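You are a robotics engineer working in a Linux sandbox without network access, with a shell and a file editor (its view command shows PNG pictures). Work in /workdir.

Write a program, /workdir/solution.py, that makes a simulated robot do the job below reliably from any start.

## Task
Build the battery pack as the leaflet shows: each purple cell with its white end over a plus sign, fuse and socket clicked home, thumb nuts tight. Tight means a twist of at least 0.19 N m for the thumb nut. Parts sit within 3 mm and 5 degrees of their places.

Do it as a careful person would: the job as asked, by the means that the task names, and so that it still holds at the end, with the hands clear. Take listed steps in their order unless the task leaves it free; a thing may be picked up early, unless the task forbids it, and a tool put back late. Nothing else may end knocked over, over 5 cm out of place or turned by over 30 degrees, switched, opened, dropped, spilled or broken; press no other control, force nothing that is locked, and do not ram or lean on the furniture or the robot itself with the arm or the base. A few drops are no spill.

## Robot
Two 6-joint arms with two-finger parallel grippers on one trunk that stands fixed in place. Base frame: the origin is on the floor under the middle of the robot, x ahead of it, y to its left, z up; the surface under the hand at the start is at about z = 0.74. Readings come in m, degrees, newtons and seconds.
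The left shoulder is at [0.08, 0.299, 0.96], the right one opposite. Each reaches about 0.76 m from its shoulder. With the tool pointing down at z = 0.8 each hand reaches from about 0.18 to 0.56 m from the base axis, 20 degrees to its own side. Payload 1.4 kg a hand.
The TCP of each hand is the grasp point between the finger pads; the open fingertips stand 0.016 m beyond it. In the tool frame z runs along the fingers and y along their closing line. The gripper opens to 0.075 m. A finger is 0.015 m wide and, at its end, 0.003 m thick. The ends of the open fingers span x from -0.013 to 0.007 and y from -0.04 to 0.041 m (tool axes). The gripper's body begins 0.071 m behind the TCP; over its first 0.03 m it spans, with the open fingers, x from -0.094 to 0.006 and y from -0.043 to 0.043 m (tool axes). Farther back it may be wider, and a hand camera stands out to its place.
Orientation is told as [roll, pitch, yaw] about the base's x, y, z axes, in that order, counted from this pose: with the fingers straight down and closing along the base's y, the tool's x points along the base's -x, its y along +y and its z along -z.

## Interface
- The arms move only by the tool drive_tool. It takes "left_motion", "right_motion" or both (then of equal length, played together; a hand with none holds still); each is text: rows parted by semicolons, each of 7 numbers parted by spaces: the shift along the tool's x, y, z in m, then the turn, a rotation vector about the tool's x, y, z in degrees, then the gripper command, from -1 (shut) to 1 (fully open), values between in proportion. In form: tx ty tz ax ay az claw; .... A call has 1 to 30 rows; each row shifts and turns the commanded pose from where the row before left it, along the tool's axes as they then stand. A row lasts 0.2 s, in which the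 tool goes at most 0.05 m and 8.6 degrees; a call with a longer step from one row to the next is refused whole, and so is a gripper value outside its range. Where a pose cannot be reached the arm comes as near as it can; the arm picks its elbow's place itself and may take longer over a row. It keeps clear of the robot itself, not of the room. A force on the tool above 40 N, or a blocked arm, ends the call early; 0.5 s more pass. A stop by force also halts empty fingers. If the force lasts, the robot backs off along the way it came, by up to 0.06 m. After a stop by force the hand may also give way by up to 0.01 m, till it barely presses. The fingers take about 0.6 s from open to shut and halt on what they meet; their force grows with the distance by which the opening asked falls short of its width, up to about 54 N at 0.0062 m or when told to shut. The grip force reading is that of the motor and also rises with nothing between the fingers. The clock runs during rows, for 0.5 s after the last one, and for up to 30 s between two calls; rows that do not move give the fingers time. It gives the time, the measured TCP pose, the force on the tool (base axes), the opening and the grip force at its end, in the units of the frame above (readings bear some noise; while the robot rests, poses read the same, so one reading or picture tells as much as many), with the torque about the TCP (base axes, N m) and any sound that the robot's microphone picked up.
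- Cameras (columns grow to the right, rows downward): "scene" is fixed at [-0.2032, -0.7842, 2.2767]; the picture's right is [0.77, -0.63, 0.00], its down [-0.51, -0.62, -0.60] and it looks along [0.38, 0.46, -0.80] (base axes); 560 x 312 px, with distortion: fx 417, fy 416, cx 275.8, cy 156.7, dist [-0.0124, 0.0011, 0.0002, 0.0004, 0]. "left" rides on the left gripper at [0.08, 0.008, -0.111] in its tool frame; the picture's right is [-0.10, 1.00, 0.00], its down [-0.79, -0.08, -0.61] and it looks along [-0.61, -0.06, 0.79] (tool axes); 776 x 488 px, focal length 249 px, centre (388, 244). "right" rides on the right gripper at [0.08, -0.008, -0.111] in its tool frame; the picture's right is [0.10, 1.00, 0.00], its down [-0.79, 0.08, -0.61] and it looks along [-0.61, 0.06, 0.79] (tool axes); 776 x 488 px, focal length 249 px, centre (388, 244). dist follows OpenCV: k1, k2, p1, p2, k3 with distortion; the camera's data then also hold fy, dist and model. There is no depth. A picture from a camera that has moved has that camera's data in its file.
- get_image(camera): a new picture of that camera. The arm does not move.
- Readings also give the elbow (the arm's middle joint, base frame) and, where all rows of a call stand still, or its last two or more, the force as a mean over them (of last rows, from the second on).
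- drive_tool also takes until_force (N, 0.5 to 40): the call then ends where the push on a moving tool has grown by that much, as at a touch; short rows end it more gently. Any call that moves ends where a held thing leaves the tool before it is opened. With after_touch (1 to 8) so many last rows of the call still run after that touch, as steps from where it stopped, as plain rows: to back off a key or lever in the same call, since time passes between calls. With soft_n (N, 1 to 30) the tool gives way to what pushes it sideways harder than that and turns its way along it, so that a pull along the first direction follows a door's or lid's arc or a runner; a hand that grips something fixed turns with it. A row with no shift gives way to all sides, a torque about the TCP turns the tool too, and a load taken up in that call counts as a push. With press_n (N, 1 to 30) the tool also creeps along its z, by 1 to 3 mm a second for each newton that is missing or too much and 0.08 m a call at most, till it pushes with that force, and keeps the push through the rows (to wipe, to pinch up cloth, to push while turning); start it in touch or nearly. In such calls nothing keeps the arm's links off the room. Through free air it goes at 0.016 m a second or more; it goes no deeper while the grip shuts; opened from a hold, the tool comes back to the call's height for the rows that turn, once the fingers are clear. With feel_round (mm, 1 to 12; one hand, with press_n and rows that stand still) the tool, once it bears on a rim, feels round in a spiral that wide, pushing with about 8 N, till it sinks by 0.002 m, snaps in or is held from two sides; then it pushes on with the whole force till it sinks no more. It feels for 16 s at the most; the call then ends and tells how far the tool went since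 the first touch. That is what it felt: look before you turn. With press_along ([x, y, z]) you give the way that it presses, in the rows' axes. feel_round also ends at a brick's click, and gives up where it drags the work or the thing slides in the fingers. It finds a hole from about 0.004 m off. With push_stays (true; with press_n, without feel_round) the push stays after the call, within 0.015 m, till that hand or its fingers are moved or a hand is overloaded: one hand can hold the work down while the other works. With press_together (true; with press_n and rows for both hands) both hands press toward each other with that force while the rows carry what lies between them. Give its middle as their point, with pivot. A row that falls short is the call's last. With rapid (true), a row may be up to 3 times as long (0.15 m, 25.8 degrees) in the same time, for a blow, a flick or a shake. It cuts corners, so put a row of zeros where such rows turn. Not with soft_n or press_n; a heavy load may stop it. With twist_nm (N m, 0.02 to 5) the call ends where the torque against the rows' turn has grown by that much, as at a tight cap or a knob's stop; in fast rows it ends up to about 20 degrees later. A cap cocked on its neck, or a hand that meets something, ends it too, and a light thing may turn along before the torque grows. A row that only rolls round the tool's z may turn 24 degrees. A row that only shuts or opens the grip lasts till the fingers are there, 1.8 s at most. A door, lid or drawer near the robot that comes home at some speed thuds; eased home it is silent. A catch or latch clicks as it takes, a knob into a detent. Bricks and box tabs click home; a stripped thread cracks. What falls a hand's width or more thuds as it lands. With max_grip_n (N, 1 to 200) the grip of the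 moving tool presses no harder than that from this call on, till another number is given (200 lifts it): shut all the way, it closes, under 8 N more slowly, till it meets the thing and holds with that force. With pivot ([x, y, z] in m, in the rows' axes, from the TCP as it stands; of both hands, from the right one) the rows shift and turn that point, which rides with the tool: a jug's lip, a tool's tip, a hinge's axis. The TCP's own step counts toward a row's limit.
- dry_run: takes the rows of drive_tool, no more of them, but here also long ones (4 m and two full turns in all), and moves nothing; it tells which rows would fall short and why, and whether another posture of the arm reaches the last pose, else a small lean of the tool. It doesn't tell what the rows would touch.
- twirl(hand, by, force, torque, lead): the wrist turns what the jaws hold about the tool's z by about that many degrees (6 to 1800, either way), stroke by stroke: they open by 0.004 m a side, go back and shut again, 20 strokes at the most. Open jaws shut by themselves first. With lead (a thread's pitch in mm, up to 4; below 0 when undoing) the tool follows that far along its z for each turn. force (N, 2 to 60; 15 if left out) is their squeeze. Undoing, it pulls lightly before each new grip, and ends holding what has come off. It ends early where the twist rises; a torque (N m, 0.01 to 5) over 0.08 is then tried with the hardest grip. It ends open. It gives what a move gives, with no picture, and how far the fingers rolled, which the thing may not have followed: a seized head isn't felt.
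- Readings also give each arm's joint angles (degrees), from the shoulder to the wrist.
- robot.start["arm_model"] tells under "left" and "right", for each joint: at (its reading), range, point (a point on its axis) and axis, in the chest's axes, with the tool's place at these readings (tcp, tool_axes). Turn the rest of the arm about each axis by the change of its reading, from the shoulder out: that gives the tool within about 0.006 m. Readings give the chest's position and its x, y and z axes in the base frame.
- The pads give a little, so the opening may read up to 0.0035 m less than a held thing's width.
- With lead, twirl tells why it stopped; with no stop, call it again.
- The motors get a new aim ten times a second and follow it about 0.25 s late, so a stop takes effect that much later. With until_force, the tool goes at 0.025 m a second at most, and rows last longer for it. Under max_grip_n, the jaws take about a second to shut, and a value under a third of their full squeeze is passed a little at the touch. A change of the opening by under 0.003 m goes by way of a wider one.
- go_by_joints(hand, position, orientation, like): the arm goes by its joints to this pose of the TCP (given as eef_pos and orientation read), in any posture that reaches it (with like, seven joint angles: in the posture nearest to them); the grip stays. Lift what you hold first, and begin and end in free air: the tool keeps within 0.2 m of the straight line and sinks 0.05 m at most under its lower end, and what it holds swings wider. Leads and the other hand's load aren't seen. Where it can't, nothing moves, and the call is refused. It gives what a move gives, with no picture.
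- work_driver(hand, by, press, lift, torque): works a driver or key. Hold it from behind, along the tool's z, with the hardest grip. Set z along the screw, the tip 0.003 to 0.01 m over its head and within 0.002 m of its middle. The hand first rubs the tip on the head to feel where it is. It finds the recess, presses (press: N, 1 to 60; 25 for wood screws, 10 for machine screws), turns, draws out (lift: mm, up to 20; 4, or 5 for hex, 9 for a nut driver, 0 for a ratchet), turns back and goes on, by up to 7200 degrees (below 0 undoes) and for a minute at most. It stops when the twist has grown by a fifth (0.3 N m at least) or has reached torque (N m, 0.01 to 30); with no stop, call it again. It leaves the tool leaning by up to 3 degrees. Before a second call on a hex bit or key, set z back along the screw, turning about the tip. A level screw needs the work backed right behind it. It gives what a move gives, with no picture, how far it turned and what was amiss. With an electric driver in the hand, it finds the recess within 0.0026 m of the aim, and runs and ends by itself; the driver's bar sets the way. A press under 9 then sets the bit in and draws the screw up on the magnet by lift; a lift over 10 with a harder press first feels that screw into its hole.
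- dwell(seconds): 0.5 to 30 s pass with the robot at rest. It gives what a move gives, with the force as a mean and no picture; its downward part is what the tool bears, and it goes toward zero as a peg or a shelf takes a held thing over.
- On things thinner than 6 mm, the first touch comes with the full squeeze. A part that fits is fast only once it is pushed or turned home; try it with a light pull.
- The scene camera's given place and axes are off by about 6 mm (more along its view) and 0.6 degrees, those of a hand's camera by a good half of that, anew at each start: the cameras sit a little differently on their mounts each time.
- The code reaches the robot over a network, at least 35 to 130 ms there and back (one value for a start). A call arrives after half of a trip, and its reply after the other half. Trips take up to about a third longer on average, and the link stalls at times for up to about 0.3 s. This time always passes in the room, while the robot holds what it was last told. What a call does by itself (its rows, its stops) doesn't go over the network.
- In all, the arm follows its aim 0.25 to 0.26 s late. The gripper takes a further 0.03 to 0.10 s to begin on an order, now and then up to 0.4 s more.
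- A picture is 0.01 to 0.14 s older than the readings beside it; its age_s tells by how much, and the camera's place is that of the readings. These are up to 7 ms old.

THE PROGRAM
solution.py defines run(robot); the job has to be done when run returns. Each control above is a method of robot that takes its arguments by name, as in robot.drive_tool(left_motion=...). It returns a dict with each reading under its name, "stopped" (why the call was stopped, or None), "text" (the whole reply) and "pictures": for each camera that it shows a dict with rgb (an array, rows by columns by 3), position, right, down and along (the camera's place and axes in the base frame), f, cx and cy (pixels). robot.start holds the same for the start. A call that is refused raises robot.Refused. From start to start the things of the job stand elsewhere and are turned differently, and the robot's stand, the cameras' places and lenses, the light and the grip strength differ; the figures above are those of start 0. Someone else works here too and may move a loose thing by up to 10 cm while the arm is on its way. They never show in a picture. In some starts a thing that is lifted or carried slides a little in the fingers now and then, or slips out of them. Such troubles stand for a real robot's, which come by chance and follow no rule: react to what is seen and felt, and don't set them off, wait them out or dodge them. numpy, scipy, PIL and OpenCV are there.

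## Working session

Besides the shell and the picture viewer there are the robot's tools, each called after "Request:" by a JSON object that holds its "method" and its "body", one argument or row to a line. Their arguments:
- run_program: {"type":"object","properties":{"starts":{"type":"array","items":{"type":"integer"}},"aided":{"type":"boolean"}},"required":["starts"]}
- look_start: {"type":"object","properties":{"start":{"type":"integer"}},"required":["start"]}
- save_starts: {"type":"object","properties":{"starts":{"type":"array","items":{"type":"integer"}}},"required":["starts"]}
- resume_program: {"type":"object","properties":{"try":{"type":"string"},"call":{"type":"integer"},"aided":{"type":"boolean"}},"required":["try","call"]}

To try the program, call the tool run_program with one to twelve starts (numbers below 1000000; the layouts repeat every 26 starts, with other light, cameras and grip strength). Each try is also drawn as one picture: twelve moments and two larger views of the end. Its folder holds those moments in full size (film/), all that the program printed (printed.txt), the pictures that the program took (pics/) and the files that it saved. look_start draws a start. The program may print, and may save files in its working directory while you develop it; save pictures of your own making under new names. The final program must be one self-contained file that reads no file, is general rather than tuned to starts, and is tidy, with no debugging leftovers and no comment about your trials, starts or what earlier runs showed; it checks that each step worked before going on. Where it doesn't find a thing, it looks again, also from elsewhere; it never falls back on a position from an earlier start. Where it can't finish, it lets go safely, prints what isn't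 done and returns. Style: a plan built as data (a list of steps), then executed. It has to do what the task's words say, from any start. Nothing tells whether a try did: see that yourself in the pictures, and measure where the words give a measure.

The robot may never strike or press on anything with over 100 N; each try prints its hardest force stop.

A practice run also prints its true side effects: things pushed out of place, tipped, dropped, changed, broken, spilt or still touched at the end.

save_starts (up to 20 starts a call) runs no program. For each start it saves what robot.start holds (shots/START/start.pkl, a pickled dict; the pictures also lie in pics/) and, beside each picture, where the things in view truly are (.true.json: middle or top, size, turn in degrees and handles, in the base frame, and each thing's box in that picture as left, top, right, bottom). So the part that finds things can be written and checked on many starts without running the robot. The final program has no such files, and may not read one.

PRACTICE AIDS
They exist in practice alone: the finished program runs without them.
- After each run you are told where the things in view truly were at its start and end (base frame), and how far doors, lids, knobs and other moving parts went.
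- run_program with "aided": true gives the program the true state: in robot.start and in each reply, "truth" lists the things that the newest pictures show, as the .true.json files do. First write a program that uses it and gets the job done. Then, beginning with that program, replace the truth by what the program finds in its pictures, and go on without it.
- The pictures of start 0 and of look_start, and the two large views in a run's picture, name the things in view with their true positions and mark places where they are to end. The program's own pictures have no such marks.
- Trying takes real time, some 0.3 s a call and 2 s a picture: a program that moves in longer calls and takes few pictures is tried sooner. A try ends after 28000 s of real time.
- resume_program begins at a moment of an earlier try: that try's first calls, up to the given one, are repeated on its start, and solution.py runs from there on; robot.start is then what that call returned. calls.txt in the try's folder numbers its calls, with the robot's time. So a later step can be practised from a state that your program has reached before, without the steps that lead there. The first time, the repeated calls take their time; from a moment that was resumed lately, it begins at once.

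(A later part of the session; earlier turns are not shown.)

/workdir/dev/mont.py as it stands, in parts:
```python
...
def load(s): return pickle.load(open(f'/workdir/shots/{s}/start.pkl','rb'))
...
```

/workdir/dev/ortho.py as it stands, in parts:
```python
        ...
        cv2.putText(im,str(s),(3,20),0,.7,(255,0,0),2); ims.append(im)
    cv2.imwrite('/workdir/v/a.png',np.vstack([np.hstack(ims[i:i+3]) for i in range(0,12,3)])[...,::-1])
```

View /workdir/runs/042_start49/film.png

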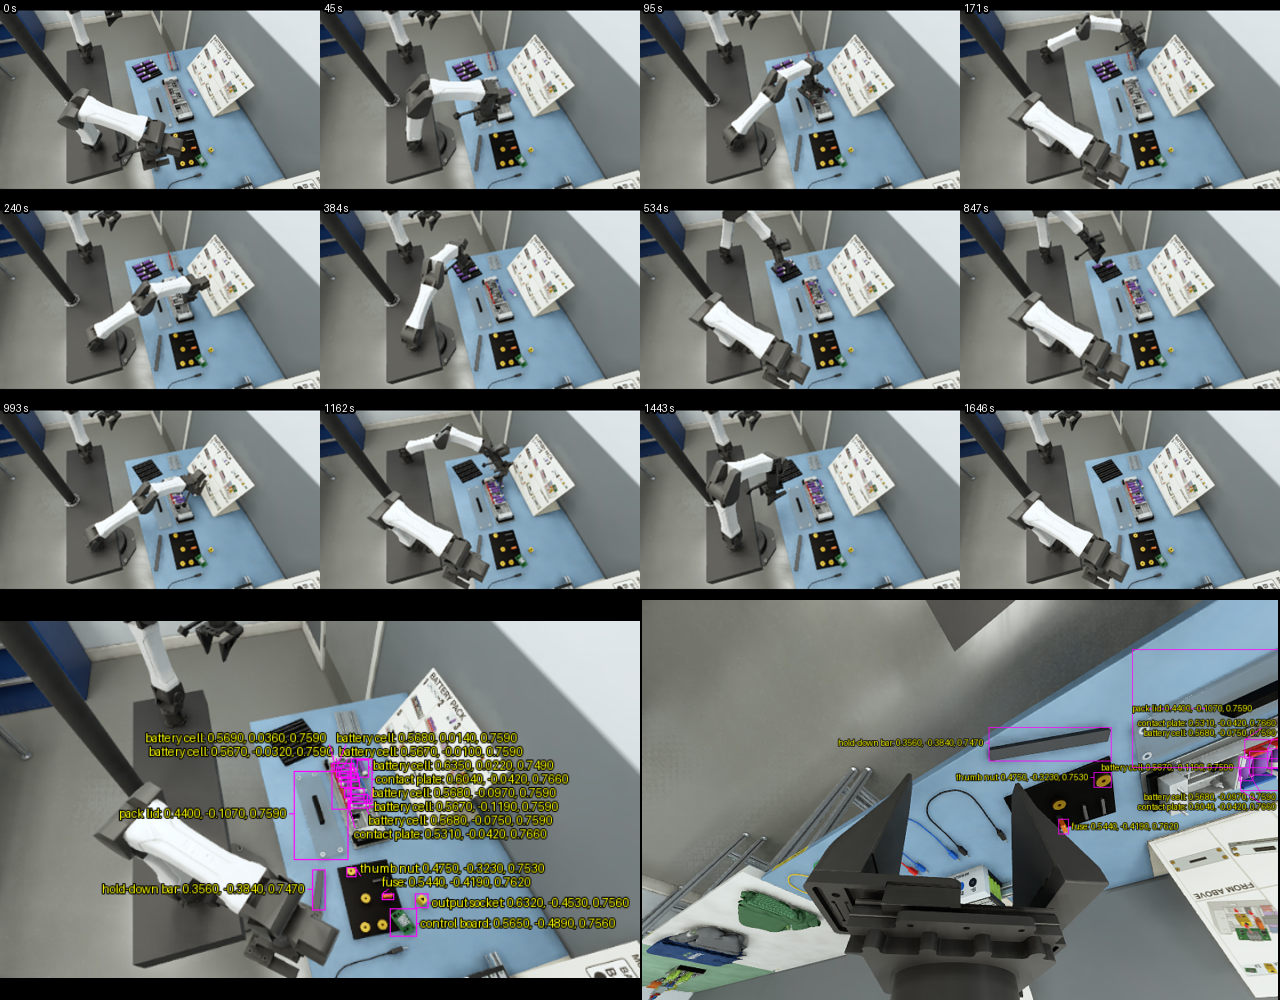

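View /workdir/runs/042_start30/film.png

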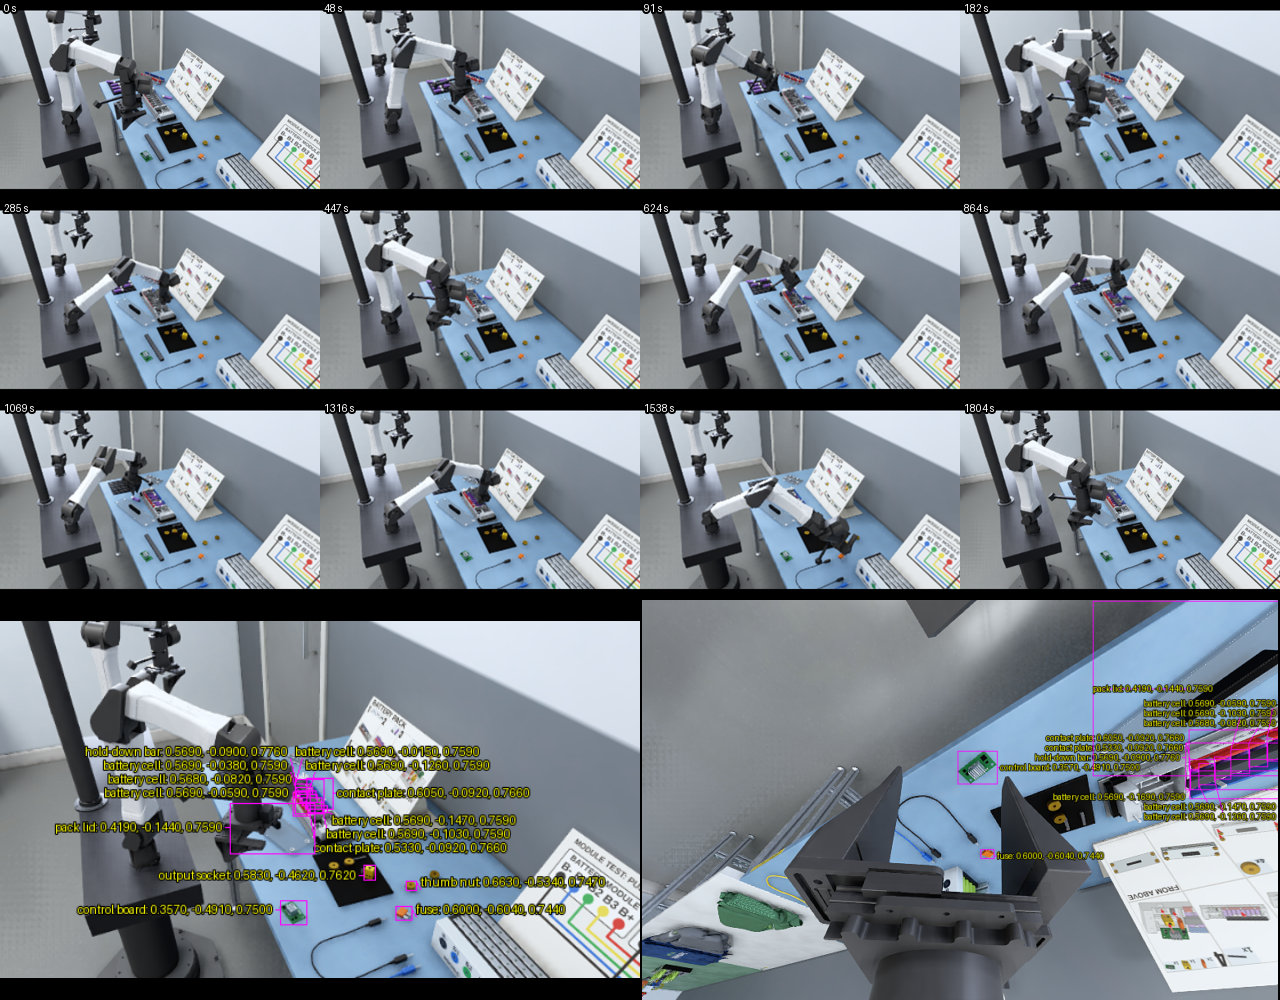

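```bash
cd /workdir/dev; cat src/d_hand.py; cat src/j_plan.py
```

```text
from b_arm import *  # dev
from c_vision import *  # dev

# ---------------------------------------------------------------- the hand

# Friction leaves each joint so many degrees behind its aim.
DEAD_BANDS = np.array([0.05, 0.3, 0.1, 0.5, 0.45, 0.5])
MOST_LAG = 1.6
MOST_PRESS_N = 30.0
FULL_GAP = 75.0
TIP = 16.0
# Sections of a finger: tool z, front x, outer and inner face counted from half the gap.
FINGER_SECTIONS = ((TIP, -5.4, 2.74, 0.13), (2, -18, 5.24, 0.13), (-11, -29.8, 7.63, 0.96),
                   (-40, -56.4, 19.84, 2.88), (-54, -72, 28, 3.0))
FINGER_BACK = 5.65
FINGER_CORNERS = 16
HAND_HULL = np.vstack([grid((-95, 8), (-43, 43), (-58, -80, -100)), grid((-78, 7), (-48, 48), -60),
                       grid(95, (-20, 20), (-104, -132))])


class Trouble(Exception):
    """A step went wrong."""


class Blocked(Trouble):
    """An arm has no free way."""


class Missing(Trouble):
    """A thing is nowhere on the bench."""


class Stuck(Exception):
    """Trying again won't help."""


def hand_shape(gap):
    solids = [box((-94, 3), (-42, 42), (-66, -85), "hand", 0),
              box((-80, -7), (-39, 39), (-85, -104), "hand", 0),
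              rod(2, (-43, 0), 31, (-100, -210), "hand", 0)]
    for side in (1, -1):
        for k in range(4):
            corners = [(x, side * (gap / 2 + y), z) for z, front, outer, inner in FINGER_SECTIONS[k:k + 2]
                       for x, y in ((front, inner), (FINGER_BACK, inner), (FINGER_BACK, outer), (front, inner + 1.5))]
            edges = [(0, 4), (2, 6)] * (k < 3) + [(0, 1), (1, 2), (2, 3), (3, 0)] * (k == 0)
            solids.append(hull(corners, "hand", edges, 1.5))
        solids.append(box((-80, 7), (0, side * (gap / 2 + 29)), (-54, -72), "hand", 0))
    return Shape(solids)


@functools.lru_cache(maxsize=64)
def hand_points(gap):
    """Points on the hand and its camera, the fingers' corners last; a fourth column has the room that each needs."""
    points = [grid(np.linspace(-95, 8, 6), np.linspace(-43, 43, 5), (-58, -100)),
              grid((-78, -35, 7), (-gap / 2 - 29, gap / 2 + 29), (-54, -72)),
              grid((70, 95), (-20, 0, 20), (-104, -132)), grid((20, 45), (-15, 15), -116),
              grid((-75, -43, -11), (-31, 0, 31), (-140, -190))]
    corners = []
    for side in (1, -1):
        rings = [[(x, side * (gap / 2 + y), z) for x, y in (
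            (front, inner), (FINGER_BACK, inner), (FINGER_BACK, outer), (front / 2, 0.8 * outer), (front, inner + 1.5))]
            for z, front, outer, inner in FINGER_SECTIONS]
        corners += [np.array(ring)[[2, 4]] for ring in rings[:4]]
        points += [rings[0], along(*rings[0][:2], 2.5)[0], along(rings[0][2], rings[0][4], 2.5)[0]]
        for step, lower, upper in zip((2.5, 4, 8, 12), rings, rings[1:]):
            points += [along(a, b, step)[0] for a, b in zip(lower, upper)]
    points = np.vstack(points + corners)
    return np.c_[points, 0.04 * np.hypot(points[:, 0], points[:, 2] - TIP)]


def reported_camera(picture):
    axes = Rotation.from_matrix(np.array([picture[k] for k in ("right", "down", "along")]).T).as_matrix()
    return pose(np.array(picture["position"]) * 1000 - BENCH_Z * Z, axes)


class Arm:
    """One arm. Its poses are true poses: the readings, corrected by the calibration.

    goal: where the joints are meant to be. aim: what the motors are told for that. drag: on which side of its
    dead band each joint is, from -1 to 1. lag: what else keeps them off their aim. error: the move that takes
    the scene to where this arm, as it stands, sees it."""

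    def __init__(self, robot, side):
        self.robot, self.side = robot, side
        self.sign = 1 if side == "left" else -1
        self.model = Kinematics(robot.start, side)
        self.offsets, self.give, self.base = np.zeros(6), USUAL_GIVE, np.eye(4)
        self.clicks = 0
        self.read(robot.start)
        self.told_mount = inv(self.model.forward(self.joints)) @ reported_camera(robot.start["pictures"][side])
        self.mount, self.balance, self.sharpness = self.told_mount, np.ones(3, np.float32), 1.0
        self.goal, self.aim, self.drag, self.lag = self.joints, self.joints, np.zeros(6), np.zeros(6)
        self.error = np.eye(4)
        self.opening, self.astray = FULL_GAP, False

    def read(self, reply):
        name = self.side + "_"
        axes = Rotation.from_euler("xyz", reply[name + "orientation"], degrees=True).as_matrix()
        told = pose(np.array(reply[name + "eef_pos"]) * 1000 - BENCH_Z * Z, axes) @ POINTING_DOWN
        self.joints = self.model.inverse(told)
        self.gap = reply[name + "finger_gap"] * 1000
        self.force = np.array(reply[name + "wrist_force"])
        self.moment = np.array(reply[name + "moment"])
        self.stopped = reply["stopped"] or ("out of reach" if "out of reach" in reply["text"] else None)
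        self.clicks += "snap" in reply["text"] or "click" in reply["text"]
        extra = [l for l in reply["text"].split("\n") if not l.startswith(("stops so far", "left_", "right_", "chest", "clock", "left joints allow", "right joints allow"))]  # dev
        if self.stopped or extra: log("    TEXT", self.stopped, "|", extra)  # dev

    def tool_at(self, joints):
        return self.base @ self.model.forward(joints + self.offsets + self.give * self.model.weight_torques(joints))

    def joints_for(self, tools):
        joints = self.model.inverse(inv(self.base) @ tools) - self.offsets
        return joints - self.give * self.model.weight_torques(joints)

    @property
    def tool(self):
        return self.tool_at(self.joints)

    @property
    def meant(self):
        return self.tool_at(self.goal)

    def send(self, aims, **options):
        """Plays one row for each joint aim. Tells whether they all ran."""
        tools = self.model.forward(np.vstack([self.aim, aims]))
        claw = np.clip(2 * self.opening / FULL_GAP - 1, -1, 1)
        rows = [" ".join(f"{v:.6f}" for v in (*step[:3, 3] / 1000, *np.degrees(rotvec(step)), claw))
                for step in inv(tools[:-1]) @ tools[1:]]
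        for first in range(0, len(rows), 30):
            motion = {self.side + "_motion": "; ".join(rows[first:first + 30])}
            try:
                self.read(self.robot.drive_tool(**motion, **options))
            except self.robot.Refused as refusal:
                self.stopped, self.lag = str(refusal), np.zeros(6)
                log("REFUSED", refusal)  # dev
            if self.stopped or "press_n" in options:
                self.goal, self.aim, self.drag, self.astray = self.joints, self.joints, np.zeros(6), True
                return False
        self.aim = aims[-1]
        return True

    def play(self, goals, **options):
        """Takes the joints through one goal a row, aiming beyond each by their dead bands."""
        aims, side = [], self.drag
        for goal in goals:
            side = np.clip(side + (goal - self.goal) / 0.08, -1, 1)
            self.goal, self.drag = goal, self.drag + np.clip(side - self.drag, -0.7, 0.7)
            aims.append(goal + self.lag + DEAD_BANDS * self.drag)
        return self.send(aims, **options)

    def get_bearings(self):
        """Rows are steps from the last aim. After a stop, this sets that aim anew; the hand must be in free air."""
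        tool = self.model.forward(self.joints)
        angles = Rotation.from_matrix((tool @ POINTING_DOWN)[:3, :3]).as_euler("xyz", degrees=True)
        aim = self.joints
        with contextlib.suppress(self.robot.Refused):
            self.read(self.robot.go_by_joints(hand=self.side, orientation=angles.tolist(),
                                              position=((tool[:3, 3] + BENCH_Z * Z) / 1000).tolist()))
            self.goal, self.aim, self.drag, self.astray = aim, aim, np.zeros(6), False

    def follow(self, waypoints, pace=30.0, **options):
        """Goes through joint waypoints, at some `pace` mm a row at most, starting and ending smoothly."""
        corners = np.vstack([self.goal, waypoints])
        fine = np.vstack([np.linspace(a, b, 8, endpoint=False) for a, b in zip(corners, corners[1:])] + [corners[-1]])
        tools = self.model.forward(fine)
        steps = inv(tools[:-1]) @ tools[1:]
        turns = np.degrees(Rotation.from_matrix(steps[:, :3, :3]).magnitude())
        rows = np.maximum(np.linalg.norm(steps[:, :3, 3], axis=1) / pace, turns / min(7.5, pace / 3))
        rows = np.r_[0, np.cumsum(rows + 1e-9)]
        count = int(np.ceil(rows[-1])) + 4
        speeds = np.minimum(1, (np.minimum(np.arange(count), np.arange(count)[::-1]) + 0.5) / 3.5)
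        marks = np.cumsum(speeds) / speeds.sum() * rows[-1]
        return self.play(np.array([np.interp(marks, rows, column) for column in fine.T]).T, **options)

    def glide(self, target, pace=8.0, **options):
        """Goes straight to a tool pose."""
        start = self.meant
        tools = [nudged(start, share * difference(target, start)) for share in np.linspace(0.1, 1, 10)]
        return self.follow(self.model.clip(self.joints_for(np.array(tools))), pace, **options)

    def learn_lag(self, trust):
        """After a free move: notes how far the joints stay from their goal."""
        if np.abs(self.goal - self.joints).max() < 1.5 * MOST_LAG:
            self.lag = np.clip(self.lag + trust * (self.goal - self.joints), -MOST_LAG, MOST_LAG)

    def bear_down(self, force, slides=np.zeros((3, 3)), **options):
        """Presses straight down, and slides along a way meanwhile if told to; the rows' axes are those of the readings."""
        if force > MOST_PRESS_N:
            self.glide(shift(z=-25) @ self.tool, 5, until_force=force)
            return
        here, below = self.model.forward(self.joints_for(np.array([self.tool, shift(z=-5) @ self.tool])))
        joints = self.joints_for(np.array([shift(*slide) @ self.tool for slide in slides]))
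        self.send(self.aim + joints - joints[0], press_n=force,
                  press_along=unit((inv(here) @ below)[:3, 3]).tolist(), **options)

    def grip(self, opening, **options):
        self.opening = opening
        return self.send([self.aim], **options)

    def look(self):
        picture = self.robot.get_image(camera=self.side)["pictures"][self.side]
        view = View(picture, None)
        view.arm, view.gap = self, self.gap
        view.joints = self.model.inverse(reported_camera(picture) @ inv(self.told_mount))
        self.situate(view)
        return view

    def situate(self, view):
        view.camera = self.tool_at(view.joints) @ self.mount
        view.balance = self.balance
        view.riders = [(hand_shape(view.gap), inv(self.mount))]
from i_survey import *  # dev

# ---------------------------------------------------------------- choosing grasps

TAKING_MARGINS = (7.0, 4.5, 2.5)
LEAVING_MARGINS = (4.0, 2.2, 1.3)
REGRASP_COST = 3.5
SQUEEZE_COST = 10.0
THIN = 6.0
LIFT, HOVER = 45.0, 30.0
# The fingers point down by at least this share of their length.
STEEPEST = 0.45
HAND_OUTPOSTS = np.vstack([grid((-5.5, 5.5), 0, TIP), grid(-98, (-45, 45), -54), grid(99, (-20, 20), -100)])
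Grasps = collections.namedtuple("Grasps", "tools widths costs")


class Crowded(Trouble):
    """A thing can't be taken where it lies."""


def spread(a, b, points):
    """How far the points get apart at most, in two poses: along the bench, and in height."""
    apart = apply(a, points) - apply(b, points)
    return np.hypot(apart[:, 0], apart[:, 1]).max(), np.abs(apart[:, 2]).max()


def same_way_round(kind, at, like):
    """The pose, with a round thing turned about its axis to be most like the other pose."""
    if kind.spin is None:
        return at
    options = at @ turn(kind.spin, np.arange(0, 360, 0.5))
    return options[(options * like)[:, :3, :3].sum((1, 2)).argmax()]


@functools.lru_cache(maxsize=None)
def grasps_of(kind):
    """The ways to hold a kind of thing: tool poses in its frame, each with the width held and a cost."""
    tilts = np.arange(0, 360, 5 if kind.size.max() < 40 else 7.5)
    corner = 4 * np.minimum(np.abs(np.sin(np.radians(tilts))), np.abs(np.cos(np.radians(tilts))))
    tools, widths, costs = [], [], []
    for (axis, width, depth, points, cost), sign, shallow in itertools.product(kind.holds, (1, -1), (0, 1.7)):
        y, z = sign * axis, np.roll(axis, 1)
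        facing = pose(axes=np.array([np.cross(y, z), y, z]).T) @ turn(Y, tilts)
        facing[:, :3, 3] = facing[:, :3, 2] * (depth - shallow - corner - TIP)[:, None]
        hand = np.vstack([hand_points(width + 4)[::3, :3], grid(0, (-width / 2 - 3, width / 2 + 3), np.arange(-20, TIP, 2.5))])
        for point in points:
            own = shift(*point) @ facing
            inside = (hand @ own[:, :3, :3].transpose(0, 2, 1) + own[:, None, :3, 3]).reshape(-1, 3)
            own = own[kind.body.distance(inside).reshape(len(own), -1).min(1) > 1]
            off_middle = np.linalg.norm(point) / (0.3 * kind.size.max() + 10)
            tools.append(own)
            widths += [width] * len(own)
            costs += [0.5 * shallow + off_middle ** 2 + cost] * len(own)
    return Grasps(np.concatenate(tools), np.array(widths), np.array(costs))


@functools.lru_cache(maxsize=None)
def lying_grasps(kind):
    """For each way that a thing can lie: which grasps keep the hand clear of the bench."""
    grasps = grasps_of(kind)
    tools = kind.all_rests[:, None] @ grasps.tools
    clear = tools[..., 2, 2] < -STEEPEST
    for width in set(grasps.widths):
        points, some = hand_points(width + 2 * TAKING_MARGINS[-1]), grasps.widths == width
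        clear[:, some] &= (tools[:, some, 2, :3] @ points[:, :3].T + tools[:, some, 2, 3:] - points[:, 3]).min(-1) > 0.2
    return clear


@functools.lru_cache(maxsize=None)
def fingertip_grasps():
    """The ways to put the lowest edge of the shut fingertips on the origin."""
    turns = grid(range(-180, 180, 10), (0, 10, 20, 30, 40, 50, 56, 62), (0, -60, 60))
    tools = np.array([tool_pose((0, 0, 0), yaw, forward) @ turn(Z, roll) for yaw, forward, roll in turns])
    tools = np.array([tool @ shift(*np.clip(8 * tool[2, :2], -1, 1) * (5.5, 2.7), -TIP) for tool in tools])
    return Grasps(tools, np.zeros(len(tools)), np.abs(turns[:, 2]) / 60)


def away(tool):
    """The way up, per mm of height, that keeps each finger in its own plane and leads away from the stand."""
    body = apply(tool, HAND_HULL)
    nearest = body[body[:, 2] < STAND_TOP, 0].min(initial=tool[0, 3] - 20)
    way = Z + X * np.clip((STAND_X + 30 - nearest) / 40, 0, 0.9)
    way -= tool[:3, 1] * (way @ tool[:3, 1])
    return way / max(way[2], 0.8 * np.linalg.norm(way))


def effort(scene, arm, tools):
    """What it costs to work with the tool there, and to see it; infinite where the arm can't, or can't lift from there."""
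    def beyond(value, scale):
        return (np.maximum(value, 0) / scale) ** 2

    costs = np.full(tools.shape[:-2], np.inf, np.float32)
    lowest = (tools[..., 2, :3] @ HAND_OUTPOSTS.T).min(-1) + tools[..., 2, 3]
< truncated lines 307-383 >
...    fresh = True
        return fresh


def cheapest(costs):
    return np.unravel_index(costs.argmin(), costs.shape)


def best_grasp(*stations, among=True):
    """The least cost of a grasp that suits all the stations, with its arm and number."""
    while True:
        costs = np.where(among, sum(station.least for station in stations) + stations[0].grasps.costs, np.inf)
        a, g = cheapest(costs)
        if costs[a, g] == np.inf or not any(station.check_best(a, g) for station in stations):
            return costs[a, g], a, g


def set_down(scene, thing):
    """A thing's pose, moved onto the ground if it is seen a little above or in it."""
    kind = thing.kind
    gap = apply(thing.pose, kind.body.corners)[:, 2].min() - scene.ground(thing.place)
    lowered = shift(z=-max(gap, -4)) @ thing.pose
    if gap < 0 or gap < 5.5 and lies_level(thing) and (gap < 2.5 or all(
            other.distance(apply(lowered, kind.skin[:, :3])).min() > -1 for other in scene.things if other is not thing)):
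        return lowered
    return thing.pose


def lies_on(scene, upper, lower):
    """Whether a thing may lie or lean on another one that is near it."""
    def propped(thing):
        gap = apply(thing.pose, thing.kind.body.corners)[:, 2].min() - scene.ground(thing.place)
        return gap > 8 or not lies_level(thing, 0.09)

    return propped(upper) and (upper.place[2] > lower.place[2] + 4 or not propped(lower))


class Source(Station):
    """The ways to take a thing. Fingers that close on it askew turn it on the bench, or tip a plate.

    A grasp costs more if the thing would be hidden from the camera; after a failure, if it is like those tried."""

    def __init__(self, scene, arms, thing):
        kind, self.thing, self.eye = thing.kind, thing, arms[0].mount[:3, 3]
        thing.pose = set_down(scene, thing)
        hemmed_in = any(other.kind in (CASE, TRAY) and other.distance([thing.place * [1, 1, 0] + 3 * Z])[0] < 2
                        for other in scene.things)
        if kind in PLATES:
            angles = np.arange(-35, 36, 7)
            skewed = thing.pose @ shift(z=12) @ turn(Y, angles) @ shift(z=-12)
        else:
            angles = np.zeros(1) if kind is NUT or hemmed_in or kind.size.max() > 100 else np.arange(-24, 25, 12)
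            skewed = shift(*thing.place) @ turn(Z, angles) @ shift(*-thing.place) @ thing.pose
        spins = np.array([UPRIGHT]) if kind.spin is None else kind.twins
        self.skews = np.repeat(angles, len(spins))
        super().__init__(scene, arms, grasps_of(kind), (skewed[:, None] @ spins).reshape(-1, 4, 4),
                         (self.skews / 10) ** 2 + np.abs(self.skews) / 10, TAKING_MARGINS, [thing])
        if kind in PLATES:
            self.costs[:, np.outer(self.skews != 0, self.grasps.widths > THIN)] = np.inf
        if thing.failures:
            self.costs += thing.failures * np.random.default_rng(thing.failures).random(len(self.grasps.costs))
            for tool in thing.tried:
                likeness = np.einsum("pij,gjk,ik->pg", self.poses[:, :3, :3], self.grasps.tools[:, :3, :3], tool[:3, :3])
                self.costs += 1.5 * np.maximum(likeness - 2, 0)
        self.least = self.costs.min(1)

    def tightness(self, tool, width):
        cost, opening = super().tightness(tool, width)
        sight = np.linspace(apply(tool, (0, 0, TIP - 8)), apply(tool, self.eye) + HOVER * away(tool), 60)[4:]
        return cost + 4 * (self.scene.clearance(UPRIGHT, np.c_[sight, np.zeros(56)], [self.thing], 2)[0] < 1), opening

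    def check(self, p, g):
        self.skip = () if self.skews[p] else [self.thing]
        return super().check(p, g)


class Target(Station):
    """The ways to leave a thing in its seat. A grasp costs more if it suits none of the better ways in."""

    def __init__(self, scene, arms, grasps, seat, skip, leeway=0.0):
        super().__init__(scene, arms, grasps, *seat.options(), LEAVING_MARGINS, skip, None, leeway, 2.0 if seat.push else 1.0)
        self.seat = seat
        if len(seat.ways) > 1:
            starts = np.array([[seat.stops(at, way[:1])[0] for at in self.poses] for way in seat.ways])
            handicaps = np.array([[seat.handicap(way)] for way in seat.ways])
            for arm, costs in zip(arms, self.costs):
                p, g = np.nonzero(np.isfinite(costs))
                efforts = effort(scene, arm, starts[:, p] @ grasps.tools[g]) / 2
                efforts[-1] = np.minimum(efforts[-1], 10)
                costs[p, g] += (efforts + handicaps).min(0)
            self.least = self.costs.min(1)


class Move:
    """An arm takes a thing and leaves it: in its seat or, if that can't be done with one grasp, at a spare place."""

    def __init__(self, arms, source, a, g, spare=None):
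        p = source.costs[a, :, g].argmin()
        self.arm, self.thing, self.spare = arms[a], source.thing, spare
        self.grasp, self.width, self.opening = source.grasps.tools[g], source.grasps.widths[g], source.checked[p, g]
        self.turned, self.askew = inv(self.thing.pose) @ source.poses[p], source.skews[p] != 0
        log("  move", self.thing.kind.name, self.thing.place.round(), self.arm.side, "w", self.width, "open", self.opening, "skew", source.skews[p], "cost", source.least[a, g], "joints", self.arm.joints_for(source.poses[p] @ self.grasp).round(), "direct" if spare is None else spare[:3, 3].round())  # dev


def spare_places(scene, thing, now, near, count=800):
    """Poses on bare bench, clear of all things, in which the thing can be left; and their costs.

    In most it lies at rest. In some it is tipped, much as it is now or nearly upright, and will tumble over."""
    kind, random = thing.kind, np.random.default_rng(len(scene.things) + int(thing.place[0]))
    cells = np.argwhere(scene.bare > 16) * scene.area.step + scene.area.low
    cells = cells[(cells[:, 0] < 600) & (np.linalg.norm(cells - near[:2], axis=1) < 450)]
    tips = turn(np.eye(3)[kind.size.argmax()], np.array([-22, 22]))
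    ways, others = np.r_[kind.all_rests, now @ tips, tips @ tips, [now]], len(kind.all_rests) - 1
    ways[:, :2, 3], ways[:, 2, 3] = 0, -(ways[:, 2, :3] @ kind.body.corners.T).min(1)
    chosen = random.choice(len(ways), 6 * count, p=unit(np.r_[3.0, np.ones(others), np.full(4, 0.6), 0.9]) ** 2)
    poses = turn(Z, random.uniform(0, 360, len(chosen))) @ ways[chosen]
    poses[:, :2, 3] += random.choice(np.vstack([cells, thing.place[:2]]), len(chosen))
    corners = np.c_[grid(*kind.body.bounds.T), np.zeros(8)]
    skin = np.vstack([corners, kind.skin[::len(kind.skin) // 25 + 1]])
    world = skin[:, :3] @ poses[:, :3, :3].transpose(0, 2, 1) + poses[:, None, :3, 3]
    good = np.flatnonzero(scene.bare[scene.area.cells(world)].min(1) > 8)
    for other in scene.things:
        if other is not thing:
            good = good[other.distance(world[good].reshape(-1, 3)).reshape(-1, len(skin)).min(1) > 16]
    good = good[:count]
    costs = np.r_[0, np.full(others, 2.5), 15, 15, 25, 25, 18][chosen[good]]
    return poses[good], costs + np.linalg.norm(poses[good, :2, 3] - near[:2], axis=1) / 500


def plan_relay(scene, arms, source, target, limit):
    """A move to a spare place from which the thing gets on to the target, if there is one that costs less than the limit.

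    Where no place leads there, one that turns the thing the right way up will do."""
    thing, grasps, seat = source.thing, source.grasps, target and target.seat
    poses, costs = spare_places(scene, thing, thing.pose, (thing.place + seat.place) / 2 if seat else thing.place)
    usable = source.least + grasps.costs < best_grasp(source)[0] + 1
    for station, lying in itertools.product(filter(None, (source, target)), lying_grasps(thing.kind)):
        least = best_grasp(station, among=lying)[0]
        usable |= lying & (station.least + grasps.costs < least + 5)
    if not (len(poses) and usable.any()):
        return None
    spare, some = Station(scene, arms, grasps, poses, costs, TAKING_MARGINS, [thing], usable), np.flatnonzero(usable.any(0))
    tipped = np.linalg.norm(poses[:, 2, :3] - (seat.pose if seat else thing.kind.rests[0])[2, :3], axis=1)
    while True:
        there = spare.costs[..., some] + (source.least + grasps.costs)[:, None, some]
        onward = spare.costs[..., some] + ((target.least if seat else 0 * usable) + grasps.costs)[:, None, some]
        costs = there.min((0, 2)) + np.minimum(onward.min((0, 2)), 40 + 20 * tipped) + REGRASP_COST
        p = costs.argmin()
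        if costs[p] >= limit:
            return None
        (a1, g1), (a2, g2) = ((a, some[g]) for a, g in (cheapest(there[:, p]), cheapest(onward[:, p])))
        goes_on = seat and np.isfinite(onward[a2, p].min())
        if not (source.check_best(a1, g1) or spare.check(p, g1)
                or goes_on and (target.check_best(a2, g2) or spare.check(p, g2))):
            log("  relay", costs[p], "then", arms[a2].side, spare.costs[a2, p, g2], "usable", len(some))  # dev
            return Move(arms, source, a1, g1, poses[p])


def plan_perch(scene, arms, source, housing):
    """A plate that lies flat can't be taken by its edge. This move lays it across the walls, where fingers get under it."""
    kind, grasps = source.thing.kind, source.grasps
    poses = [housing @ shift(x, -95, 32.3) @ turn(Z, yaw) @ turn(Y, 90) for x in (-25, 25) for yaw in (80, 100, 260, 280)]
    costs = [best_grasp(Source(scene, arms, Thing(kind, at)), among=grasps.widths < THIN)[0] for at in poses]
    perch = Station(scene, arms, grasps, np.concatenate(np.array(poses)[:, None] @ kind.twins),
                    np.repeat(costs, len(kind.twins)), LEAVING_MARGINS, [source.thing], leeway=0.7)
    cost, a, g = best_grasp(source, perch)
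    log("  perch", cost, np.round(costs, 1).tolist())  # dev
    return cost < np.inf and Move(arms, source, a, g, perch.poses[perch.costs[a, :, g].argmin()])


def plan_move(scene, arms, things, seat=None):
    """The next move that takes one of the things toward the seat; without a seat, one out of the way."""
    kind, sources, direct = things[0].kind, [], (np.inf,)
    target = seat and Target(scene, arms, grasps_of(kind), seat, things)
    last = best_grasp(target)[0] if seat else 0.0
    if last == np.inf:
        raise Trouble("no hand can leave the %s in its place" % kind.name)
    for thing in things:
        sources.append(Source(scene, arms, thing))
        if seat:
            direct = min(direct, (*best_grasp(sources[-1], target), sources[-1]), key=lambda option: option[0])
        if direct[0] < last + 1.5:
            break
    first, source = min(((best_grasp(source)[0], source) for source in sources), key=lambda option: option[0])
    log("  plan first", first, "last", last, "direct", direct[0])  # dev
    if first == np.inf:
        raise Crowded("no hand can take the %s" % kind.name)
    flat = seat and kind in PLATES and best_grasp(source, among=source.grasps.widths < THIN)[0] == np.inf
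    relay = (flat and plan_perch(scene, arms, source, seat.housing)
             or direct[0] > first + last + REGRASP_COST and plan_relay(scene, arms, source, target, direct[0]))
    if not relay and direct[0] == np.inf:
        raise Trouble("no grasp takes the %s to its place" % kind.name)
    return relay or Move(arms, direct[3], *direct[1:3])


class Seat:
    """Where a part belongs, and how it gets there.

    entry: the height over the seat from which it can touch the housing. throat: the height below which nothing
    can hold it up any more. drops: where it may be let go, as (y, z) from the seat. leans: the angles by which
    its far side may then be up, about the pivot. ways: each lists stops on the way in, as (x, y, z, degrees
    about x, degrees about y) from the seat; some lie beyond a wall, which then guides the part.
    jam: how far short of its last stop it may be held up. wiggles: how widely it is then moved round, try by try.
    righting: the height at which it is pushed upright, if it would stay leaning.
    push: the force with which it is felt in; without one it is lowered. snaps: it has to click home.
    slim: it can slide off beside its holder, along y. thread: how far it is then screwed down."""

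    def __init__(self, housing, name, kind, place, yaw=0.0, entry=15.0, throat=5.0, drops=((0, 0),), leans=(0,),
                 pivot=(0, 0, 0), ways=(), jam=4.5, wiggles=(3.5, 5.5), righting=0.0, push=0.0,
                 snaps=False, slim=False, thread=0.0):
        self.name, self.kind, self.pose = name, kind, housing @ shift(*place) @ turn(Z, yaw)
        self.housing, self.place, self.axes = housing, self.pose[:3, 3], housing[:3, :3]
        self.entry, self.throat, self.drops, self.leans, self.pivot = entry, throat, drops, leans, np.array(pivot, float)
        self.ways, self.failed = (*ways, ((0, 0, entry + 5, 0, 0), (0, 0, 0, 0, 0))), []
        self.jam, self.wiggles, self.righting = jam, wiggles, righting
        self.push, self.snaps, self.slim, self.thread = push, snaps, slim, thread

    def handicap(self, way):
        """A way costs more each time that it has failed. The last one, straight down, is a makeshift."""
        return 4.0 * self.failed.count(way) + 7.0 * (way is self.ways[-1])

    @property
    def lenience(self):
        """After failures, a part that is lowered may seem so much higher than it should; the pictures may be off."""
        return 0.0 if self.push else 1.5 * min(len(self.failed), 2)

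    def options(self):
        """The poses in which the part may be let go, and their costs."""
        poses, costs = [], []
        for (aside, drop), lean in itertools.product(self.drops, self.leans):
            leaning = shift(*self.pivot) @ turn(Y, -lean) @ shift(*-self.pivot)
            poses.append(shift(*self.axes @ (0, aside, drop)) @ self.pose @ leaning @ self.kind.twins)
            costs += [abs(aside) / 4 + drop / 5 + (lean / 6) ** 2] * len(self.kind.twins)
        return np.concatenate(poses), costs

    def stops(self, release, way):
        """The part's poses on a way in, for one pose to let it go in. A way that has failed swings wider."""
        above, swing = release[2, 3] - self.place[2], 1.45 if way in self.failed else 1.0
        return np.array([nudged(release, np.r_[self.axes @ (swing * x, swing * y, max(z - above, 0)), self.axes[:, :2] @ np.radians(tips)])
                         for x, y, z, *tips in way])

    def home(self, at):
        """The seat's pose that is most like a pose of the part."""
        options = self.pose @ self.kind.twins
        return same_way_round(self.kind, options[np.linalg.norm(rotvec(options @ inv(at)), axis=1).argmin()], at)

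    def miss(self, at):
        """How far a pose of the part is from the seat at most: along the bench, and in height."""
        return spread(at, self.home(at), self.kind.body.corners)

    def holds(self, at):
        sideways, height = self.miss(at)
        return sideways < 5.5 and height < min(self.throat - 1, 2.6 + self.kind.size.max() / 65)
```

```bash
cd /workdir/dev; cat > pv.py <<'E'
"""python pv.py RUN x y z half maxdist [from to]: crops of the pictures near a place"""
import sys,glob,json,cv2,numpy as np,os
run=sys.argv[1];p=np.array(list(map(float,sys.argv[2:5])));half=float(sys.argv[5]);md=float(sys.argv[6]);a,b=map(int,sys.argv[7:9]) if len(sys.argv)>7 else (0,9999)
T=[]
for f in sorted(glob.glob('/workdir/runs/%s/pics/*.json'%run)):
    n=int(os.path.basename(f).split('_')[0]);c=json.load(open(f))
    if 'scene' in f or not a<=n<=b: continue
    d=p-c['position'];l=np.array([d@c['right'],d@c['down'],d@c['along']])
    if l[2]<.02 or np.linalg.norm(l)>md: continue
    u,v=l[:2]/l[2]*c['f']+[c['cx'],c['cy']]
    if not(0<u<776 and 0<v<488): continue
    h=half/l[2]*c['f'];im=cv2.imread(f[:-4]+'png');s=160/h
    t=cv2.warpAffine(im,np.array([[s,0,160-s*u],[0,s,160-s*v]]),(320,320),flags=cv2.INTER_CUBIC)
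    cv2.putText(t,os.path.basename(f)[:-5],(3,14),0,.5,(0,255,255),1);T.append(t);print(os.path.basename(f)[:-5],c['position'],c['along'])
if len(T)>16: T=[T[i] for i in np.linspace(0,len(T)-1,16).astype(int)]
T+=[np.zeros((320,320,3),np.uint8)]*(-len(T)%4)
cv2.imwrite('/workdir/v/a.png',np.vstack([np.hstack(T[i:i+4]) for i in range(0,len(T),4)]))
E
python pv.py 042_start38 0.467 0.172 0.761 0.12 0.36 0 90 | wc -l
```

```text
7
```

View /workdir/v/a.png

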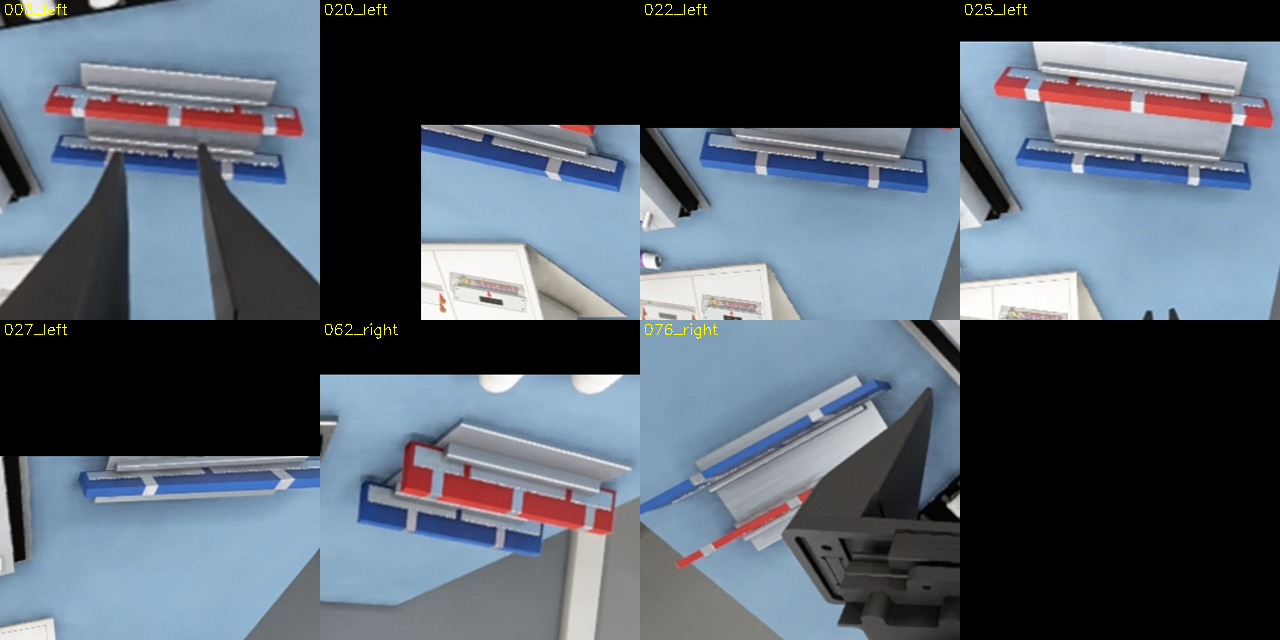

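```bash
cd /workdir/dev; sed -n 92,172p src/j_plan.py; grep -n "def draw_in" -A42 src/k_handle.py
```

```text
    costs = np.full(tools.shape[:-2], np.inf, np.float32)
    lowest = (tools[..., 2, :3] @ HAND_OUTPOSTS.T).min(-1) + tools[..., 2, 3]
    possible = (tools[..., 2, 2] < -STEEPEST) & (lowest > 0.5)
    joints = arm.joints_for(tools[possible])
    reached = arm.model.slack(joints) > 2.5
    possible[possible], joints = reached, joints[reached]
    tools = tools[possible]
    room = np.minimum(arm.model.slack(joints), arm.model.slack(arm.joints_for(shift(z=LIFT) @ tools)) + 4)
    tilt = np.degrees(np.arccos(np.minimum(-tools[:, 2, 2], 1)))
    eyes, tips = (tools @ arm.mount)[:, :3, 3], (tools @ shift(z=TIP))[:, :3, 3]
    by_stand, near = np.full(len(tools), np.inf), tips[:, 0] < STAND_X + 150
    by_stand[near] = stand_room(arm, joints[near])
    cost = (beyond(32 - joints[:, 2], 11) + beyond(14 - room, 9) + beyond(tilt, 45) + beyond(14 - by_stand, 6)
            + beyond(0.5 - unit(eyes - tips)[:, 2], 0.25) + np.minimum(beyond(behind_stand(eyes + 30 * Z, tips) + 10, 12), 12)
            + np.minimum(beyond(12 - scene.wrist_room(arm, joints), 8), 25))
    costs[possible] = np.where((room > 2.5) & (by_stand > 1), cost, np.inf)
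    return costs


def crowding(room):
    return np.where(room > 0.2, (np.maximum(3 - room, 0) / 1.6) ** 2, np.inf)


class Station:
    """Poses in which a thing may be taken or left, and the cost of that by arm, pose and grasp.

    Till it has been checked, a cost counts only what is in the way of the fingers' corners.
    The things in `skip` aren't in the way, and all others are `leeway` mm farther off than they seem.
    `care` tells how much an awkward posture and a squeeze count."""

    def __init__(self, scene, arms, grasps, poses, costs, margins, skip=(), usable=None, leeway=0.0, care=1.0):
        self.scene, self.grasps, self.poses, self.margins = scene, grasps, np.array(poses), margins
        self.skip, self.leeway, self.care, self.checked = skip, leeway, care, {}
        self.costs = np.full((len(arms), len(poses), len(grasps.costs)), np.inf, np.float32)
        for a, arm in enumerate(arms):
            chosen = np.arange(len(grasps.costs)) if usable is None else np.flatnonzero(usable[a])
            for p in np.array_split(np.arange(len(poses)), len(poses) * len(chosen) // 50000 + 1):
                tools = self.poses[p, None] @ grasps.tools[chosen]
                self.costs[a][np.ix_(p, chosen)] = care * effort(scene, arm, tools) + np.array(costs)[p, None]
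        self.crowding = np.zeros(self.costs.shape[1:], np.float32)
        for width in set(grasps.widths) if usable is None else ():
            p, g = np.nonzero(np.isfinite(self.costs).any(0) & (grasps.widths == width))
            corners = hand_points(width + 2 * margins[-1])[-FINGER_CORNERS:]
            room = scene.clearance(self.poses[p] @ grasps.tools[g], corners, skip, 3) + leeway
            self.crowding[p, g] = np.where(room > -2, np.minimum(crowding(room), SQUEEZE_COST), np.inf)
        self.costs += self.crowding
        self.least = self.costs.min(1)

    def tightness(self, tool, width):
        """The cost of the things that crowd the hand at a grasp, and the opening at which it is least.

        At the worst, the hand makes do with less room than it should have."""
        frames = np.array([shift(*height * away(tool)) @ tool for height in (0, 7, 16, 30)])
        widest, best = self.margins[0], (np.inf, width + 2 * self.margins[-1])
        for margin in np.minimum(self.margins, (FULL_GAP - width) / 2):
            points = hand_points(width + 2 * margin)
            room = self.scene.clearance(frames, points, self.skip, 4).min() + self.leeway
            best = min(best, (float(crowding(room)) + (widest - margin) ** 2 / widest / 4, width + 2 * margin))
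            if room > 3 or room < -8:
                return best
        if best[0] == np.inf and room > -5:
            room = self.scene.clearance(frames, points * (1, 1, 1, 0.3), self.skip, 4).min() + self.leeway
            return self.care ** 2 * SQUEEZE_COST + float(crowding(room)), width + 2 * margin
        return best

    def check(self, p, g):
        """Counts in what crowds the hand. Tells whether that was new."""
        if (p, g) in self.checked:
            return False
        cost, self.checked[p, g] = self.tightness(self.poses[p] @ self.grasps.tools[g], self.grasps.widths[g])
        self.costs[:, p, g] += max(cost - self.crowding[p, g], 0) if cost < np.inf else cost
        self.least[:, g] = self.costs[:, :, g].min(1)
        return True

    def check_best(self, a, g):
        """Checks poses till the best one for that arm and grasp is known. Tells whether anything was new."""
        fresh = False
        while np.isfinite(self.least[a, g]) and self.check(self.costs[a, :, g].argmin(), g):
            fresh = True
        return fresh

549:    def draw_in(self, thing):
550-        """Drags a thing that can't be taken to where there is room, best toward the robot, under the fingertips."""
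551-        inward = unit(min((arm.model.foot - thing.place for arm in self.arms), key=np.linalg.norm) * [1, 1, 0])
552-        slides = turn(Z, np.arange(-150, 181, 30))[:, :3, :3] @ inward * DRAG
553-        rooms = self.scene.clearance([shift(*slide + 4 * Z) @ thing.pose for slide in slides], thing.kind.skin, [thing], 2)
554-        slide = slides[(rooms + slides @ inward / DRAG).argmax()]
555-        arm, tool = self.lay_fingers_on(thing, thing.place + 2 * unit(slide))
556-        arm.bear_down(3, np.outer(np.linspace(-0.4, 1, 30).clip(0), slide))
557-        log("  dragged", rooms, difference(arm.tool, tool)[:3], arm.force)  # dev
558-        self.back_off(arm)
559-        thing.pose, thing.sure = shift(*slide / 2) @ thing.pose, False
560-
561-    def best_stroke(self, nut):
562-        """The arm and the tool poses for the longest easy clockwise stroke round a nut."""
563-        offers = []
564-        for arm, forward in itertools.product(self.arms, range(0, 56, 5)):
565-            yaws = heading(nut.place - arm.model.foot) + np.arange(120, -121, -STROKE_STEP)
566-            tools = np.array([tool_pose(nut.place + 2.6 * Z, yaw, forward) @ shift(z=3.5 - TIP) for yaw in yaws])
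567-            joints = arm.joints_for(tools)
568-            easy = (arm.model.slack(joints) > 6) & (arm.model.slack(arm.joints_for(shift(z=LIFT) @ tools)) > 0)
569-            easy[easy] = self.scene.clearance(shift(z=-4) @ tools[easy], hand_points(STROKE_GAP), [nut]) > 2
570-            for good, run in itertools.groupby(range(len(yaws)), easy.__getitem__):
571-                run = list(run)
572-                if good and len(run) > 6:
573-                    strain = np.maximum(35 - joints[run, 2].min(), 0)
574-                    offers.append((STROKE_STEP * len(run) - 0.5 * forward - 2 * strain, arm, tools[run]))
575-        if not offers:
576-            raise Trouble("no hand can turn the nut")
577-        return max(offers, key=lambda offer: offer[0])[1:]
578-
579-    @staticmethod
580-    def twist(arm, place):
581-        """The torque with which a nut at that place resists the hand."""
582-        return arm.moment[2] + np.cross(arm.tool[:3, 3] - place, arm.force)[2] / 1000
583-
584-    def screw_down(self, nut, thread):
585-        """Runs a nut down stroke by stroke. Once it stops, it is drawn tight in small steps; gives the torque."""
586-        arm, tools = self.best_stroke(nut)
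587-        self.hover(arm, shift(z=HOVER) @ tools[0], STROKE_GAP)
588-        fit = locate(self.scene, nut, [self.sight_housing(arm)], 1.5, 2, False, 1.0, 0.4)
589-        place = apply(arm.error, fit.pose[:3, 3] if fit.score > FAIR_SCORE else nut.place)
590-        log("  stroke", arm.side, len(tools), np.degrees(np.arccos(-tools[0, 2, 2])), fit.score, fit.pose[:3, 3] - nut.place)  # dev
591-        tools, turned, tightenings, torque = shift(*place - nut.place) @ tools, 0.0, 0, 0.0
```

Request:
{"method": "save_starts", "body": {
  "starts": [38,49,30]
}}

```text
shots/38: start.pkl, pics/000_scene.true.json, pics/000_right.true.json, pics/000_left.true.json
shots/49: start.pkl, pics/000_scene.true.json, pics/000_right.true.json, pics/000_left.true.json
shots/30: start.pkl, pics/000_scene.true.json, pics/000_right.true.json, pics/000_left.true.json
```

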